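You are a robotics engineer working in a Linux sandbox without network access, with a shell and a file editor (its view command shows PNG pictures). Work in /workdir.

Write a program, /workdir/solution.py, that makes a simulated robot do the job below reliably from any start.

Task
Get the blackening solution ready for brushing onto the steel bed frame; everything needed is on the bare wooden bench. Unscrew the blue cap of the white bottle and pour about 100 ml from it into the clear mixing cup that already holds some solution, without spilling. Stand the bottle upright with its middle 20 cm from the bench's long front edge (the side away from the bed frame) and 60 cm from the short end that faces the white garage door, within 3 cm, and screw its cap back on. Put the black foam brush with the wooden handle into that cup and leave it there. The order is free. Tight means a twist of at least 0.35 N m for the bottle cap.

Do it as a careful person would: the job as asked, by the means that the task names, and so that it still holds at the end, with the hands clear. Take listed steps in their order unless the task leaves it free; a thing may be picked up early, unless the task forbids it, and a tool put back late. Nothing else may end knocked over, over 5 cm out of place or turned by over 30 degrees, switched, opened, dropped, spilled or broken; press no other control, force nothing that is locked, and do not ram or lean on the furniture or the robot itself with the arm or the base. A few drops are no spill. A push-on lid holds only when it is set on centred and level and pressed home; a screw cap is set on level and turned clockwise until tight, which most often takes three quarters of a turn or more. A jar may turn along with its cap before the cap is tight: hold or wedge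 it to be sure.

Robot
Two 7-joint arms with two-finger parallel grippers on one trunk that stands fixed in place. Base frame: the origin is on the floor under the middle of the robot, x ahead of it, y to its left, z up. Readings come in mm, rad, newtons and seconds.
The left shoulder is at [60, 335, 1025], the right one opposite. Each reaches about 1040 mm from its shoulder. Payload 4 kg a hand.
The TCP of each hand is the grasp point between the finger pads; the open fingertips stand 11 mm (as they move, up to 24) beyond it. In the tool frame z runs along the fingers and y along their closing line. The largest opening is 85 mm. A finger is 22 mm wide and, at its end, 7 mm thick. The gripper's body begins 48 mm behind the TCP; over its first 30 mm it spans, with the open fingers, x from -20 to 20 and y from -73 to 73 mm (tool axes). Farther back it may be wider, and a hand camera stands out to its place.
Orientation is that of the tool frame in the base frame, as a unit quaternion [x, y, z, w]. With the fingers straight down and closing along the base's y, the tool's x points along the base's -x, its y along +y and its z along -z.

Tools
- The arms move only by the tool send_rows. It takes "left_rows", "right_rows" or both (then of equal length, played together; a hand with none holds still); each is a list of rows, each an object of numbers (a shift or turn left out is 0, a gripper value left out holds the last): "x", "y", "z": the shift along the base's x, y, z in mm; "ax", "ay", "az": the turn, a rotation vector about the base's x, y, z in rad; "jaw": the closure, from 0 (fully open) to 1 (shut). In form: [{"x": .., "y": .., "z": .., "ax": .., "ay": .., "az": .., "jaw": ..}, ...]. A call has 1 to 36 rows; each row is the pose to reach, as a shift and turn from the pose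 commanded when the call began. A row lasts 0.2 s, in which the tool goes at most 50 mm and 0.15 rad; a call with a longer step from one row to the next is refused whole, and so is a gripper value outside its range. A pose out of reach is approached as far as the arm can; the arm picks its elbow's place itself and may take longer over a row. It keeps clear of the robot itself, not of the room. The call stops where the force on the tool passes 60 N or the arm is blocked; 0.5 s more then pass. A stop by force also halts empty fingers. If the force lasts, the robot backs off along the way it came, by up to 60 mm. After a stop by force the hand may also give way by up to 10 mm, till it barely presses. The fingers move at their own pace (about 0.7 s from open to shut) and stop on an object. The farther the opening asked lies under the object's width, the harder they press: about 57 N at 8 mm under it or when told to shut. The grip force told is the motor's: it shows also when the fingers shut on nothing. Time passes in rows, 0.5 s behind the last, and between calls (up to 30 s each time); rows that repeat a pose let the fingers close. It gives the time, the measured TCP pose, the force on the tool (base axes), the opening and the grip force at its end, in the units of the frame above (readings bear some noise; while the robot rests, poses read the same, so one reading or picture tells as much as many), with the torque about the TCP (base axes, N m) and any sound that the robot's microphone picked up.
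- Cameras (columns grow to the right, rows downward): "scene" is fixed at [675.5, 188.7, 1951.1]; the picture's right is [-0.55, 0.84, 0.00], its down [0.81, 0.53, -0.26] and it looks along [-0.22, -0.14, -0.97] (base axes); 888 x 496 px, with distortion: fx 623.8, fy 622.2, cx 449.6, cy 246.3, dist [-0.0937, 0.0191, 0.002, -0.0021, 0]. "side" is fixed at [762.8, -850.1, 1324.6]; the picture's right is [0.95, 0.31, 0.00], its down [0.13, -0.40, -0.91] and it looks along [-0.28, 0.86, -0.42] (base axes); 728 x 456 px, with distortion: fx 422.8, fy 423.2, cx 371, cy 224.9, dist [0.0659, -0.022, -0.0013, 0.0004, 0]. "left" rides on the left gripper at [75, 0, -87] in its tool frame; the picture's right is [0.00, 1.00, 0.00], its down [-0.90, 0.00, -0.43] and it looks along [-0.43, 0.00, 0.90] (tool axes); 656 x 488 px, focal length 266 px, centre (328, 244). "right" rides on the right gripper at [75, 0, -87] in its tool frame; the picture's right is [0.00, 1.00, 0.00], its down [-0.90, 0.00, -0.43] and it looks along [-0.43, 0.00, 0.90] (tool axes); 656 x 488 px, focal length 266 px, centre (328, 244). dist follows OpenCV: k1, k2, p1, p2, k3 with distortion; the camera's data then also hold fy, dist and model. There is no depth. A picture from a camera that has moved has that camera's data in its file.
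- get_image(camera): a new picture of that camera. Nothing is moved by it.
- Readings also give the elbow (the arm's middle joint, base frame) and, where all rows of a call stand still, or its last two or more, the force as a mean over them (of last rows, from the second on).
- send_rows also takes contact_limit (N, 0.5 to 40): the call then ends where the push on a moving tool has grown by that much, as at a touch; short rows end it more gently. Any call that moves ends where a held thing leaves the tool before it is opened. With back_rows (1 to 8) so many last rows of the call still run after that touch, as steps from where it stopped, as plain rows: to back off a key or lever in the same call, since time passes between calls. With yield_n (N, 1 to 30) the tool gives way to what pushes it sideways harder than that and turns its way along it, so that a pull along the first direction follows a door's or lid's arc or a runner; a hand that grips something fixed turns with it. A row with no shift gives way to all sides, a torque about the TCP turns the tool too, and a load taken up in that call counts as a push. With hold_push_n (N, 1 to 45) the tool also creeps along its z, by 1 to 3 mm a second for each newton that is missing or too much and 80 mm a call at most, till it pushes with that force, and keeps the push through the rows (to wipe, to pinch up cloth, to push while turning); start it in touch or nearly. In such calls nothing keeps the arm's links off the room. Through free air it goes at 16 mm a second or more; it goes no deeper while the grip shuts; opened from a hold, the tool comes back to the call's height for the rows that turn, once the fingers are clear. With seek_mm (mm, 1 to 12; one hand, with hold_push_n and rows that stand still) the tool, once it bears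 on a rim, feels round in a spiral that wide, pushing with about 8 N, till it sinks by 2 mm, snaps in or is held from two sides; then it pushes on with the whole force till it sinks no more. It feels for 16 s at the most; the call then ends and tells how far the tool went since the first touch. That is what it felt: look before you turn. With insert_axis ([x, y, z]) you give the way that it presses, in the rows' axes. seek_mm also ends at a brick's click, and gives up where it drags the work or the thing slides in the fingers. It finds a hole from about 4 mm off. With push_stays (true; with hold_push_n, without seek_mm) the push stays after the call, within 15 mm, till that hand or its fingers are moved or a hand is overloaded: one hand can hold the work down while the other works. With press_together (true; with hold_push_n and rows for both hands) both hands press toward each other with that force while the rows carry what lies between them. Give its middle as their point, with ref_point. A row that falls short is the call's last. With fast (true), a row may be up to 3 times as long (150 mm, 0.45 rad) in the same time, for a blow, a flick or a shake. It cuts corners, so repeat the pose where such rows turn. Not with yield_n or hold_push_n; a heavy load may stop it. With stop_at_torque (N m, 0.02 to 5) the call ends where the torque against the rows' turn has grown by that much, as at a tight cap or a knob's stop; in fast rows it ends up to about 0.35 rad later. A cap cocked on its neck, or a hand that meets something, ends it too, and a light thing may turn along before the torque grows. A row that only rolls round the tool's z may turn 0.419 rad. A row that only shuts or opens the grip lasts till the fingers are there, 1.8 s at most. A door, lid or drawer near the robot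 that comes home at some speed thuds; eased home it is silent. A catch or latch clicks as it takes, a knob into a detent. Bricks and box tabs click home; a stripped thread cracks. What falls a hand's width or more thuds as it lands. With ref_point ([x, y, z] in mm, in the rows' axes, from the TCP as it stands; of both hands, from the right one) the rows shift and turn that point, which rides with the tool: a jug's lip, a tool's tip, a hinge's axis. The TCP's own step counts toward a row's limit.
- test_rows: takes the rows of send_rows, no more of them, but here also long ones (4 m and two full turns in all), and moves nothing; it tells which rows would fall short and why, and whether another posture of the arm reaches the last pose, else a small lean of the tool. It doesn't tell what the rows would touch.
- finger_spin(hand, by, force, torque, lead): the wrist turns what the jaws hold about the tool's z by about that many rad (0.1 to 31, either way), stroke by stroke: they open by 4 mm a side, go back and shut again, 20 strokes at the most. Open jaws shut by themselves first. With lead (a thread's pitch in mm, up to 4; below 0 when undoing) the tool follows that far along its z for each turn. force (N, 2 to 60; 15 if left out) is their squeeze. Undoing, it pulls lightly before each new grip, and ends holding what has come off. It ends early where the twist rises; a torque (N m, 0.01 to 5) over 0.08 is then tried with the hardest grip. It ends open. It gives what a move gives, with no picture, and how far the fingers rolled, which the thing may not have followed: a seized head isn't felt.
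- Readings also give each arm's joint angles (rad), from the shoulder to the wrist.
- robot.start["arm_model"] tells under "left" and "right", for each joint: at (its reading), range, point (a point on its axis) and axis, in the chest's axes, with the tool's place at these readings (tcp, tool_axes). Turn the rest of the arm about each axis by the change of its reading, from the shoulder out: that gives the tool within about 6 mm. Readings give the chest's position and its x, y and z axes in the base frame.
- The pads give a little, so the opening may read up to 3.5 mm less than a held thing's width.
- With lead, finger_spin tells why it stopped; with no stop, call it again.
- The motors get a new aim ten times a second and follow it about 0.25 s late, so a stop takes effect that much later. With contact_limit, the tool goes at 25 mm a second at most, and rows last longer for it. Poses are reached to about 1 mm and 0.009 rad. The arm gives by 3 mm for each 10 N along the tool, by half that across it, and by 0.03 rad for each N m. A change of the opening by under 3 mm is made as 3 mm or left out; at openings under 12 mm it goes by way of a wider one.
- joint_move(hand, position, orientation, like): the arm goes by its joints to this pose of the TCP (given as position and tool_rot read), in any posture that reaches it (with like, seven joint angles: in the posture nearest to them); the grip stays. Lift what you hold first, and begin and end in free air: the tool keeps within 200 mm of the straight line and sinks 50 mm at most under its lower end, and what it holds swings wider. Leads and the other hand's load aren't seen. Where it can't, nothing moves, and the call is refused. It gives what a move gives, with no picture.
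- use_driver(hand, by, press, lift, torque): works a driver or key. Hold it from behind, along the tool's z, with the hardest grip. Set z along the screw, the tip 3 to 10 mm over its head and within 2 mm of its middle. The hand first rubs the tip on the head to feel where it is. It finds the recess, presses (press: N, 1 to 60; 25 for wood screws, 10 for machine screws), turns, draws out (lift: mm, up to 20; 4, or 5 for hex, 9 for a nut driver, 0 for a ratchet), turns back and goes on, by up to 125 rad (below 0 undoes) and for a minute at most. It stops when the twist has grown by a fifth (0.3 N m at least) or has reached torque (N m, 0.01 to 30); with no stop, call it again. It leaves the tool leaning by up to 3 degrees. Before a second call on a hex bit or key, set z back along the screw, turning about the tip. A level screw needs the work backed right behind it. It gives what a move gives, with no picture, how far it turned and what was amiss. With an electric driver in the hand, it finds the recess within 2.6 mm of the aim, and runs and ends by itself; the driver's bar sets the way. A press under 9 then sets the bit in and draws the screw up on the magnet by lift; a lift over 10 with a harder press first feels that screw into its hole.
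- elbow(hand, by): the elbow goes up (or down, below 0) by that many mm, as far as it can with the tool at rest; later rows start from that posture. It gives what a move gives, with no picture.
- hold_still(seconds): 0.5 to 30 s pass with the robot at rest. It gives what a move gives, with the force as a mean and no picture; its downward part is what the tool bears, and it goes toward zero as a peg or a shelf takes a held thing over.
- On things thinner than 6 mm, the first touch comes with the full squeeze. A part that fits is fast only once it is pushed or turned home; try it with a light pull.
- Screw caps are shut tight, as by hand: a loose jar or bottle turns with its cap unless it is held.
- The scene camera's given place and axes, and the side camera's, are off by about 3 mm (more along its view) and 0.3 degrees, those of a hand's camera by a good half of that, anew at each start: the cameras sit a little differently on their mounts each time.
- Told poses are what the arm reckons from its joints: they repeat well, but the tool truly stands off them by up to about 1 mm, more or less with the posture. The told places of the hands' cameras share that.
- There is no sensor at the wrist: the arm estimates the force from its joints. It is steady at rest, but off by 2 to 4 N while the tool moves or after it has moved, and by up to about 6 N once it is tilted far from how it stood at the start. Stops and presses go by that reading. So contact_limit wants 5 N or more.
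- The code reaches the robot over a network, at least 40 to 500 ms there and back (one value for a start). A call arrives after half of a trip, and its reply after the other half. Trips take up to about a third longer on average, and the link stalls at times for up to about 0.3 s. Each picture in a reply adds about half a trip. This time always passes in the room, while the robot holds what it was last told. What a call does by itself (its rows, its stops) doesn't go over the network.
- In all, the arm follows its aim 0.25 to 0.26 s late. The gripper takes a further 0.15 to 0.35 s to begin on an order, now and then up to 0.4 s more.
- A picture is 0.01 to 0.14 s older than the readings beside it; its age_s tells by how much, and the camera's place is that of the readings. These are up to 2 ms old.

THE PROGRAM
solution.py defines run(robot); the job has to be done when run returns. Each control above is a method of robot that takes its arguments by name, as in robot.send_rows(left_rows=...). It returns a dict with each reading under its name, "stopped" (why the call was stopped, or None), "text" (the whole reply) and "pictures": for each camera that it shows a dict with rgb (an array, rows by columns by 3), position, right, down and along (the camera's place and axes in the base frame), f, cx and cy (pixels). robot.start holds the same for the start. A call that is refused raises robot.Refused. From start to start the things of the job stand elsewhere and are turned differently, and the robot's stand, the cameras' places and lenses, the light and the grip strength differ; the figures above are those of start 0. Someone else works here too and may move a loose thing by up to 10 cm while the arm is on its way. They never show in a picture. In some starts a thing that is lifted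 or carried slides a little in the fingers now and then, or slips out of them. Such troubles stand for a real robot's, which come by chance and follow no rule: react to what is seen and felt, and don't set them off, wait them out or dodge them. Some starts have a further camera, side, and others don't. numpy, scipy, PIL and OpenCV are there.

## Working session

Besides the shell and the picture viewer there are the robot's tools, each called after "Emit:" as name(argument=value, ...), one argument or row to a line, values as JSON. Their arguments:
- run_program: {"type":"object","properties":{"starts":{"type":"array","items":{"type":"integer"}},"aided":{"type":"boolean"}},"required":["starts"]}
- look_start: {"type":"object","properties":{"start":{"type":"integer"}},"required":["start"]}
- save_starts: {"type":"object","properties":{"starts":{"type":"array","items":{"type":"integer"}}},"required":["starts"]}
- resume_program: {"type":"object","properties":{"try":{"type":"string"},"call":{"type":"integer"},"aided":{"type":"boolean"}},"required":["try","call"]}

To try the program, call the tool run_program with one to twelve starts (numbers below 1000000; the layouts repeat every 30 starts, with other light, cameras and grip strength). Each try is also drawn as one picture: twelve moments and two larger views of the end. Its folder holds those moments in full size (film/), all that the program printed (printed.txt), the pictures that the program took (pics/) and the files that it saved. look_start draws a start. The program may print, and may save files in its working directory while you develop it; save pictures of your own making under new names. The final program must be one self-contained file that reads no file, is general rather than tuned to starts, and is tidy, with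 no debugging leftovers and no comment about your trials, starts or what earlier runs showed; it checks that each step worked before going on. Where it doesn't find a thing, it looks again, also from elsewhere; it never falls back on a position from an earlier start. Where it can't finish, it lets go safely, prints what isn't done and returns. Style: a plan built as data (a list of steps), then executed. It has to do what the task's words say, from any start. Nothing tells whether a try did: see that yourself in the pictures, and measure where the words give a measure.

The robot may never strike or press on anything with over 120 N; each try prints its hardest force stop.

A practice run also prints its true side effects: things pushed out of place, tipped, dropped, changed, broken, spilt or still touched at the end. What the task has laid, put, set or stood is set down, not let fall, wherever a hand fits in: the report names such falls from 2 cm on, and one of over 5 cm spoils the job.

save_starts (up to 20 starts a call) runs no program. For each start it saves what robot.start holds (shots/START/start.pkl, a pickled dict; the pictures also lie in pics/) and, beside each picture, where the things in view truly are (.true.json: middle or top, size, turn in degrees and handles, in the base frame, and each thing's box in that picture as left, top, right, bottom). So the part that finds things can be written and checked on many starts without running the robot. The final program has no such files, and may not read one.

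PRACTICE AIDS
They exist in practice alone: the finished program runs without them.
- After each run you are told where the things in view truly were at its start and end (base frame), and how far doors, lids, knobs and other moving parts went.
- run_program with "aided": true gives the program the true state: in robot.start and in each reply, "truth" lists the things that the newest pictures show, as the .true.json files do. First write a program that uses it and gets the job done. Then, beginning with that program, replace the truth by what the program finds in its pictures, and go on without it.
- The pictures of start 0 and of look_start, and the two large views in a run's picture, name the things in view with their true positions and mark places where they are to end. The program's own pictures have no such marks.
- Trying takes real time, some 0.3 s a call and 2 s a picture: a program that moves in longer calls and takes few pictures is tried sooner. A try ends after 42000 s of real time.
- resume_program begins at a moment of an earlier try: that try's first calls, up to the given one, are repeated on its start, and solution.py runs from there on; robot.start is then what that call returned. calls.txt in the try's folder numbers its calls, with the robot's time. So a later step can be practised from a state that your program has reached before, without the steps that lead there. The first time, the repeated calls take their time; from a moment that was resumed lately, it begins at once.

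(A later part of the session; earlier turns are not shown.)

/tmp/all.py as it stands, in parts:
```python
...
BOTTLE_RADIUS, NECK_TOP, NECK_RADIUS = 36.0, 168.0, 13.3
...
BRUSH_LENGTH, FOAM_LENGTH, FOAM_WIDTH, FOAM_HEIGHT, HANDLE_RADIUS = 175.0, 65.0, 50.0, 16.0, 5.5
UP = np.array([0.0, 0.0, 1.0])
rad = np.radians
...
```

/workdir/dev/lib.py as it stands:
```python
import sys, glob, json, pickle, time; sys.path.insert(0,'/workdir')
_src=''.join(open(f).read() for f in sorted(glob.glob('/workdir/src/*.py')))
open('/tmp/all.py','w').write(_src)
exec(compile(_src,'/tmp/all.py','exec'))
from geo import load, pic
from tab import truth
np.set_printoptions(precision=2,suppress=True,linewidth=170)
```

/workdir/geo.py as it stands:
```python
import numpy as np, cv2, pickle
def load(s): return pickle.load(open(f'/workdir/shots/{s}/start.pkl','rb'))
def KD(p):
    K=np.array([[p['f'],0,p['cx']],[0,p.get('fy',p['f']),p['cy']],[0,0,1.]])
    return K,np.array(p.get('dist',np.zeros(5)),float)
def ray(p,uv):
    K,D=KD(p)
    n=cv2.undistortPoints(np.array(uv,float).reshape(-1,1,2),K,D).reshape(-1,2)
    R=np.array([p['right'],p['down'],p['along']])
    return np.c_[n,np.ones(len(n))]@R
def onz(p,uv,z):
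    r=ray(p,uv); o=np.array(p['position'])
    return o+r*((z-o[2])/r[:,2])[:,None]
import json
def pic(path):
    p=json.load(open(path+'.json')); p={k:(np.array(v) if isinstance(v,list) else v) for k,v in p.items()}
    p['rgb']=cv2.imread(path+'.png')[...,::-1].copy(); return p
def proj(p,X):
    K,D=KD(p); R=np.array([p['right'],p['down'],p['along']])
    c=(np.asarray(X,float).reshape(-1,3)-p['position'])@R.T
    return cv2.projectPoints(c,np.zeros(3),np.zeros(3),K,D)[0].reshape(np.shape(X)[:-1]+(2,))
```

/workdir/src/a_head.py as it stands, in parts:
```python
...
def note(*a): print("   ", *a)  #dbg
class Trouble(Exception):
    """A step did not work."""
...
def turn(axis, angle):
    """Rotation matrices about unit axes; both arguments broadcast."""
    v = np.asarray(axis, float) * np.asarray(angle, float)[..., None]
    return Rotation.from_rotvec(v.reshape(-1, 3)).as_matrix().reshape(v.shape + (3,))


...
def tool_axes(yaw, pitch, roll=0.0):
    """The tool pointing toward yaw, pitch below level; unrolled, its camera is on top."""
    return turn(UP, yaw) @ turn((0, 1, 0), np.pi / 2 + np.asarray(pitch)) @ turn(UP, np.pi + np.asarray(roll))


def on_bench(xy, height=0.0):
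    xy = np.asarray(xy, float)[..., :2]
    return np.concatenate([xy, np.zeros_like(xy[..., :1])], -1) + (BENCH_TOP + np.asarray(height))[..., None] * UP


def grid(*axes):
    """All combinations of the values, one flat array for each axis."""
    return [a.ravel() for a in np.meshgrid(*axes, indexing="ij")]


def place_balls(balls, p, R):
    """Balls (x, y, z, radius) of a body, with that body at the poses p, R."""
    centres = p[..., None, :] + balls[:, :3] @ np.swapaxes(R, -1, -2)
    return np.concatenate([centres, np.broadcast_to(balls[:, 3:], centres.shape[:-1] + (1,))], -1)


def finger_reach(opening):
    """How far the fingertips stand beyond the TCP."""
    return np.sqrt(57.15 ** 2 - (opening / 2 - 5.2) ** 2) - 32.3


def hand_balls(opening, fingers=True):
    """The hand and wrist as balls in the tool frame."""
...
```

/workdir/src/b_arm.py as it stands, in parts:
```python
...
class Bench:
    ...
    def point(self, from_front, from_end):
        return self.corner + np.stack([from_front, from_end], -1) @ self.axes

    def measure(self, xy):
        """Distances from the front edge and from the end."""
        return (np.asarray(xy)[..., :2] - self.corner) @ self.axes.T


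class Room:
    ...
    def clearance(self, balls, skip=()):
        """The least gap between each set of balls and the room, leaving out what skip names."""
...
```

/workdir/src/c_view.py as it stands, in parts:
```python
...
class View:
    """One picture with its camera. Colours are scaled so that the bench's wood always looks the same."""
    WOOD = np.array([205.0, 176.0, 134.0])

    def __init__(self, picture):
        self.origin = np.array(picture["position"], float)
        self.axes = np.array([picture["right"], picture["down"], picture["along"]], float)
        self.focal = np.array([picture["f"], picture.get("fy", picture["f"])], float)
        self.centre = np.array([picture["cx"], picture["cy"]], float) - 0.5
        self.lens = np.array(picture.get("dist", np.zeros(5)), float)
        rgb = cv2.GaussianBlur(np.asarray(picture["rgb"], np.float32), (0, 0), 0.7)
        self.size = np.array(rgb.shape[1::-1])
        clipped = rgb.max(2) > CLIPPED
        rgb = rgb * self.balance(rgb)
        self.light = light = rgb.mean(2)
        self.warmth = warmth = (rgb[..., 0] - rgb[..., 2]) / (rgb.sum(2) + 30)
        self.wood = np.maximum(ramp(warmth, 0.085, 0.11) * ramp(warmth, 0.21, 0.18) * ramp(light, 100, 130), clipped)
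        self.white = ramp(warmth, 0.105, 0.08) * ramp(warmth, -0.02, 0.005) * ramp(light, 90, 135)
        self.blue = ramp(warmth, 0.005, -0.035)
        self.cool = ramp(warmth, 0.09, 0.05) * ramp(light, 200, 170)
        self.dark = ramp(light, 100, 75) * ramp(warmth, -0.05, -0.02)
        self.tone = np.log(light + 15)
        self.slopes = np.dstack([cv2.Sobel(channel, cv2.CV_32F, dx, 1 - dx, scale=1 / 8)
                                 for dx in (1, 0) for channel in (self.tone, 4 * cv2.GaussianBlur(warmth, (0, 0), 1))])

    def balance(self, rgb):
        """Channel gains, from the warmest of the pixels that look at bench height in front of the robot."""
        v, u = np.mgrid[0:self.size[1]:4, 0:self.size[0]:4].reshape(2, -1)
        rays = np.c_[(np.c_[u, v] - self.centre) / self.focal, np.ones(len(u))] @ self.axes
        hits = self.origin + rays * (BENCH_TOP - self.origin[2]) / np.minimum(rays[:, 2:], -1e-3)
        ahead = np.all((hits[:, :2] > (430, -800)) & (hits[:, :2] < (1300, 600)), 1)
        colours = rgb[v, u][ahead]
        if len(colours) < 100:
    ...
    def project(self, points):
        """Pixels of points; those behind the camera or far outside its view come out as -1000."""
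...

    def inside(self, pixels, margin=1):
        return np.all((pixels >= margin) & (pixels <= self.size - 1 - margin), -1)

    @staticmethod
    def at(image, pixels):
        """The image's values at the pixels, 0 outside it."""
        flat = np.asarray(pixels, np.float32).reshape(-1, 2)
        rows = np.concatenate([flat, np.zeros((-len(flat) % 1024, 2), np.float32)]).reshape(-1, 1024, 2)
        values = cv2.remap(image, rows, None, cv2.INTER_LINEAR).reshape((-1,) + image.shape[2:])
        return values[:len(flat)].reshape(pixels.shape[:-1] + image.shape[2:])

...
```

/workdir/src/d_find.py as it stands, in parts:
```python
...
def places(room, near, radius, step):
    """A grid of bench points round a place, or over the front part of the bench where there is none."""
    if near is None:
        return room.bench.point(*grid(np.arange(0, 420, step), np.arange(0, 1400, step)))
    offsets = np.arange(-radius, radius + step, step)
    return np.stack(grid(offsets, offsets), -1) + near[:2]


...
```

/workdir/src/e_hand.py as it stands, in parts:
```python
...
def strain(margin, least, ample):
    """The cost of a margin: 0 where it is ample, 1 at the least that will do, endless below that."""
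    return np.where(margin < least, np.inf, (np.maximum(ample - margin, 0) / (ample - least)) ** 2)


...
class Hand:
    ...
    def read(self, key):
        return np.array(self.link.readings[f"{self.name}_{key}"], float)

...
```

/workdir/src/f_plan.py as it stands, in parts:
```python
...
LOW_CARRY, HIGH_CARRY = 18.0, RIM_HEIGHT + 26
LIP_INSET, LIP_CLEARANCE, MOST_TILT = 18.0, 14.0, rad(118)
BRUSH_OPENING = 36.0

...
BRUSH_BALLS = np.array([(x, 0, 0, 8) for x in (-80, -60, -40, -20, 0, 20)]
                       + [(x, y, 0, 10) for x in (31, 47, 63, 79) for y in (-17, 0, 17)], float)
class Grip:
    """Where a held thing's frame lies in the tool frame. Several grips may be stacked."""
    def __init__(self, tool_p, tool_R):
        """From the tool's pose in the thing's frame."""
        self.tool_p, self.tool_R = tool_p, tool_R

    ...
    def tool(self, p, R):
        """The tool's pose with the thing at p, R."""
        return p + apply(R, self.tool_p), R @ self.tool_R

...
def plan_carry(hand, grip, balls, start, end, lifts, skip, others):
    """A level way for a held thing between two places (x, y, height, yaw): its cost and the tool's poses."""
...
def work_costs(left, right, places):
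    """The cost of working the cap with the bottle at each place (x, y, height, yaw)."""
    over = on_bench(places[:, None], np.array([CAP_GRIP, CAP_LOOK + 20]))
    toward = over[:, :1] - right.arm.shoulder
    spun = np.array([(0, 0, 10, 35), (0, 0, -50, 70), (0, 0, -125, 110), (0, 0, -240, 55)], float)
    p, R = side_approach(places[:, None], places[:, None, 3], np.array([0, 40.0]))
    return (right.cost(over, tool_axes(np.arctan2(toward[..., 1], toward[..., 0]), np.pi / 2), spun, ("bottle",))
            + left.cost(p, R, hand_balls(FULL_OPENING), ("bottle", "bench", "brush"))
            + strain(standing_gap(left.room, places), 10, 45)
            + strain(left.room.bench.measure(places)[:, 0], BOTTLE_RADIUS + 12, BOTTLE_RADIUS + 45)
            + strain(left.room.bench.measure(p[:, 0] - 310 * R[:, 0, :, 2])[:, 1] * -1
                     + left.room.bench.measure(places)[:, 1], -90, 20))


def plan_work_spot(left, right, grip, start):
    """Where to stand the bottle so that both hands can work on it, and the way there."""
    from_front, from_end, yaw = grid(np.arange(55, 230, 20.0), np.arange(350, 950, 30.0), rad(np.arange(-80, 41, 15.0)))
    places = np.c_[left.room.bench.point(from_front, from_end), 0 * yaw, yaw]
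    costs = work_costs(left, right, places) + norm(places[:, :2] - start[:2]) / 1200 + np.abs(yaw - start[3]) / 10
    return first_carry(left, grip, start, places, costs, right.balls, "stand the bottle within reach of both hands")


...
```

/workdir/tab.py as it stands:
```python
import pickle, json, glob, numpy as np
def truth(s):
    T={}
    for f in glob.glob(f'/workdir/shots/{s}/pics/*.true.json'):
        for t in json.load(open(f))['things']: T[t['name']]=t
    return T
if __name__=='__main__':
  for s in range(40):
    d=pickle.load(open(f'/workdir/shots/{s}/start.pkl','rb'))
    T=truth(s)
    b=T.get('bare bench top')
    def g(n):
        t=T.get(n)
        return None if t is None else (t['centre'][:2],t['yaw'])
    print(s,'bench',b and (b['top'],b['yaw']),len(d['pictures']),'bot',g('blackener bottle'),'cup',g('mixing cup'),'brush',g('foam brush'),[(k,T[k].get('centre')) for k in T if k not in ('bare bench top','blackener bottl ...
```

```bash
cd /workdir; python3 - <<'E'
s=open('src/f_plan.py').read()
a=s.index("            + strain(left.room.bench.measure(places)[:, 0], BOTTLE_RADIUS + 12"); b=s.index("def plan_work_spot")
s=s[:a]+"            + strain(left.room.bench.measure(places)[:, 0], BOTTLE_RADIUS + 12, BOTTLE_RADIUS + 45)\n            + 2 * np.maximum(places[:, 3] - rad(10), 0))\n\n\n"+s[b:]
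s=s.replace("rad(np.arange(-80, 41, 15.0))","rad(np.arange(-80, 26, 15.0))").replace("BRUSH_OPENING = 36.0","BRUSH_OPENING, BRUSH_STAND_OFF, CUP_FLOOR = 64.0, 100.0, 4.0")
s+='''

def brush_grips():
    """Ways to take the lying brush by its handle, with the fingertips just off the bench, and what each costs."""
    along, pitch, roll = grid((-72, -58, -35, -5), rad([50, 63, 77, 90, 103, 117, 130]), (0, np.pi))
    reach = finger_reach(2 * HANDLE_RADIUS)
    height = reach * np.sin(pitch) + 11 * np.abs(np.cos(pitch)) + 1.5
    p = np.c_[along - (reach - 16) * np.cos(pitch), 0 * along, height - FOAM_HEIGHT / 2]
    R = tool_axes(0 * pitch, pitch, roll)
    balls = place_balls(hand_balls(BRUSH_OPENING, fingers=False), p, R)
    lowest = (balls[..., 2] - balls[..., 3]).min(1) + FOAM_HEIGHT / 2
    return Grip(p, R), 1.5 * np.cos(pitch) ** 2 + (along + 72) / 150 + strain(lowest, 8, 25)


BRUSH_GRIPS, BRUSH_GRIP_COSTS = brush_grips()


def lying(poses):
    """The frames of the brush lying at (x, y, direction of the foam)."""
    return on_bench(poses, FOAM_HEIGHT / 2), turn(UP, poses[..., 2])


def pick_costs(hand, grips, poses):
    """The cost of taking up or laying down the brush; grips and poses broadcast."""
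    p, R = grips.tool(*lying(poses))
    path = np.stack([p - BRUSH_STAND_OFF * R[..., 2], p - 45 * R[..., 2], p, p + 50 * UP], -2)
    R = np.broadcast_to(R, p.shape + (3,)).reshape(-1, 1, 3, 3)
    cost = hand.cost(path.reshape(-1, 4, 3), R, hand_balls(BRUSH_OPENING), ("brush", "bench"), hand.other.balls, 0, 25)
    return cost.reshape(p.shape[:-1])


def dip_poses(grips, cup, yaw, lean, height):
    """The tool's pose with the brush foam down in the cup's middle, its tip that high over the cup's floor."""
    R = turn(UP, yaw) @ turn((0, 1, 0), np.pi / 2 + lean)
    foam = on_bench(cup, CUP_FLOOR + FOAM_LENGTH / 2 + height)
    return grips.tool(foam - (BRUSH_LENGTH - FOAM_LENGTH) / 2 * R[..., 0], R)


def plan_dip(hand, grips):
    """For each grip the cost, yaw and lean of the best way to put the brush into the cup."""
    yaw, lean = grid(rad(np.arange(0, 360, 12.0)), rad([0, -9, 9, -18, 18]))
    p, R = dip_poses(grips[:, None, None], hand.room.cup, yaw[:, None], lean[:, None], np.linspace(0, HIGH_CARRY, 3))
    cost = hand.cost(p.reshape(-1, 3, 3), R.reshape(-1, 1, 3, 3), hand_balls(BRUSH_OPENING), ("brush",),
                     hand.other.balls, 4, 20).reshape(p.shape[:2]) + 3 * lean ** 2
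    best = np.argmin(cost, 1)
    return cost.min(1), yaw[best], lean[best]


def plan_pick(hands, brush):
    """The hand and grip for the brush and, where no grip serves the cup as well, a better place to lay it first."""
    dips = [plan_dip(hand, BRUSH_GRIPS)[0] + BRUSH_GRIP_COSTS for hand in hands]
    picks = [pick_costs(hand, BRUSH_GRIPS, brush) for hand in hands]
    direct = np.add(picks, dips)
    h, g = np.unravel_index(np.argmin(direct), direct.shape)
    best = (direct[h, g], hands[h], BRUSH_GRIPS[g], None)
    note("brush direct %.2f" % best[0], hands[h].name, BRUSH_GRIPS.tool_p[g], BRUSH_GRIPS.tool_R[g][:, 2], BRUSH_GRIPS.tool_R[g][:, 0])  #dbg
    if best[0] > 1.6:
        room = hands[0].room
        from_front, from_end, spin = grid((80, 130, 180), np.arange(300, 1100, 70.0), rad(np.arange(-150, 151, 30.0)))
        poses = np.c_[room.bench.point(from_front, from_end), brush[2] + spin]
        balls = place_balls(BRUSH_BALLS, *lying(poses))
        later = np.min([pick_costs(hand, BRUSH_GRIPS[k], poses) + dip[k]
                        for hand, dip in zip(hands, dips) for k in np.argsort(dip)[:3]], 0)
        later += (strain(room.clearance(balls, ("brush", "bench")), 10, 40) + np.abs(spin) / 8
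                  + strain(room.bench.measure(balls)[..., 0].min(1), 15, 40))
        for hand, pick in zip(hands, picks):
            first = pick + BRUSH_GRIP_COSTS
            for g in np.argsort(first)[:4]:
                costs = first[g] + pick_costs(hand, BRUSH_GRIPS[g], poses) + later + 1.0
                k = np.argmin(costs)
                if costs[k] < best[0]:
                    cost = carry_brush(hand, BRUSH_GRIPS[g], brush, poses[k])[0]
                    best = min(best, (costs[k] + 0.3 * cost, hand, BRUSH_GRIPS[g], poses[k]), key=lambda c: c[0])
        note("brush relay %.2f" % best[0], best[1].name, best[3])  #dbg
    if not np.isfinite(best[0]):
        raise Trouble("there is no way to take the brush")
    return best[1:]


def carry_brush(hand, grip, start, end):
    start, end = (np.insert(pose, 2, FOAM_HEIGHT / 2) for pose in (start, end))
    return plan_carry(hand, grip, BRUSH_BALLS, start, end, (45.0, 160.0, 210.0), ("brush", "bench"), hand.other.balls)
'''
open('src/f_plan.py','w').write(s)

s=open('src/c_view.py').read()
s=s.replace('''    def __init__(self, picture):
        self.origin''','''    def __init__(self, picture, in_front=()):
        self.origin''')
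s=s.replace('''                                 for dx in (1, 0) for channel in (self.tone, 4 * cv2.GaussianBlur(warmth, (0, 0), 1))])
''','''                                 for dx in (1, 0) for channel in (self.tone, 4 * cv2.GaussianBlur(warmth, (0, 0), 1))])
        self.open = np.zeros(light.shape, np.float32)
        self.open[1:-1, 1:-1] = 1
        for points in in_front:
            pixels = self.project(points)
            pixels = pixels[pixels[:, 0] > -999]
            if len(pixels) > 2:
                cv2.fillConvexPoly(self.open, cv2.convexHull(np.round(pixels).astype(np.int32)), 0)
''')
s=s.replace('''    def inside(self, pixels, margin=1):
        return np.all((pixels >= margin) & (pixels <= self.size - 1 - margin), -1)
''','''    def inside(self, pixels):
        return self.at(self.open, pixels) > 0.99
''')
s=s.replace('''"""One picture with its camera. Colours are scaled so that the bench's wood always looks the same."""''','''"""One picture with its camera, leaving out what the convex bodies in_front hide.

    Colours are scaled so that the bench's wood always looks the same.
    """''')
open('src/c_view.py','w').write(s)
E
cat > dev/t9.py <<'E'
from lib import *
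# outline of own fingers in hand pictures
def finger_shapes(opening):
    half, tip = opening/2, finger_reach(opening)
    def box(*ends): return np.array([(x*wx,y,z) for wx,y,z in ends for x in (-1,1)],float)
    shapes=[box((34,-45,-50),(34,45,-50),(34,-45,-75),(34,45,-75))]
    for s in (-1,1):
        shapes+=[box((12,s*(half-1),tip+1),(12,s*(half+9),tip+1),(12,s*(half-1),tip-38),(12,s*(half+15),tip-38)),
                 box((15,s*(half-1),tip-36),(15,s*(half+32),tip-40),(20,s*(half+34),tip-62),(20,s*(half-2),tip-54)),
                 box((20,s*(half-2),tip-46),(20,s*(half+34),tip-56),(20,s*5,-75),(20,s*(45+0.5*half),-75))]
    return shapes
fs=[('runs/004_start0/pics/015_right',85),('runs/004_start0/pics/017_right',51),('runs/004_start0/pics/030_right',33),('runs/004_start0/pics/031_left',68.5)]
out=[]
CAMA=np.array([[0,1,0],[-0.903,0,-0.429],[-0.429,0,0.903]])
for f,w in fs:
    p=pic(f); A=np.array([p['right'],p['down'],p['along']]); R=A.T@CAMA; t=p['position']-R@[75,0,-87]
    v=View(p,[t+s@R.T for s in finger_shapes(w)])
    im=p['rgb'][...,::-1].astype(float)**0.7*5; im[v.open<.5,2]+=60; out.append(np.clip(im,0,255).astype(np.uint8))
cv2.imwrite('pics/z.png',np.vstack([np.hstack(out[:2]),np.hstack(out[2:])]))
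E
cd /workdir; PYTHONPATH=dev python3 dev/t9.py
```

```text
Traceback (most recent call last):
  File "/workdir/dev/t9.py", line 1, in <module>
    from lib import *
  File "/workdir/dev/lib.py", line 4, in <module>
    exec(compile(_src,'/tmp/all.py','exec'))
    ~~~~^^^^^^^^^^^^^^^^^^^^^^^^^^^^^^^^^^^^
  File "/tmp/all.py", line 8, in <module>
    import cv2
ModuleNotFoundError: No module named 'cv2'
```

View /workdir/pics/z.png

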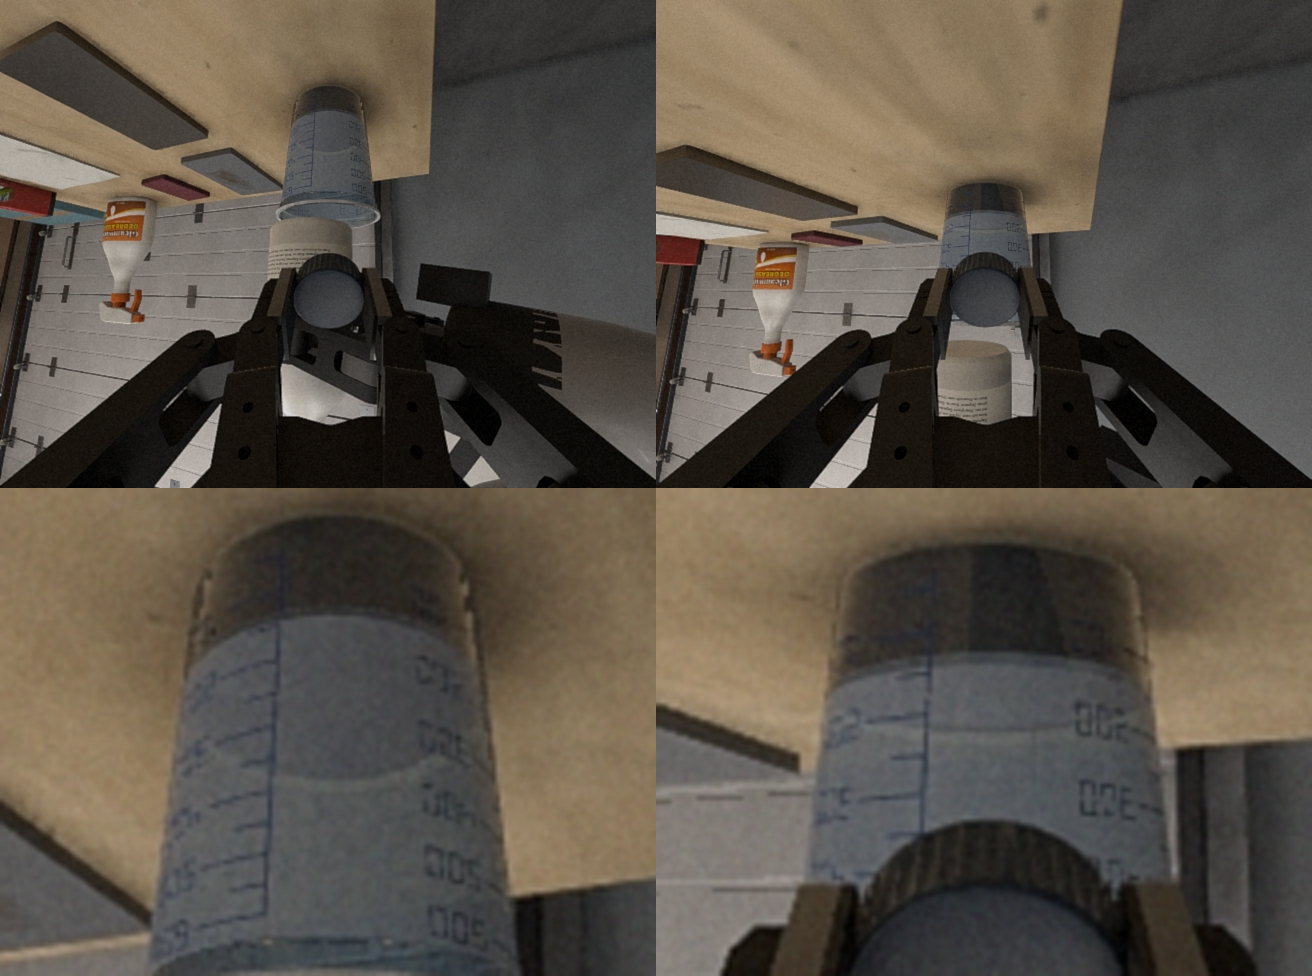

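```bash
cd /workdir; python3 dev/t9.py && echo ok
```

```text
ok
```

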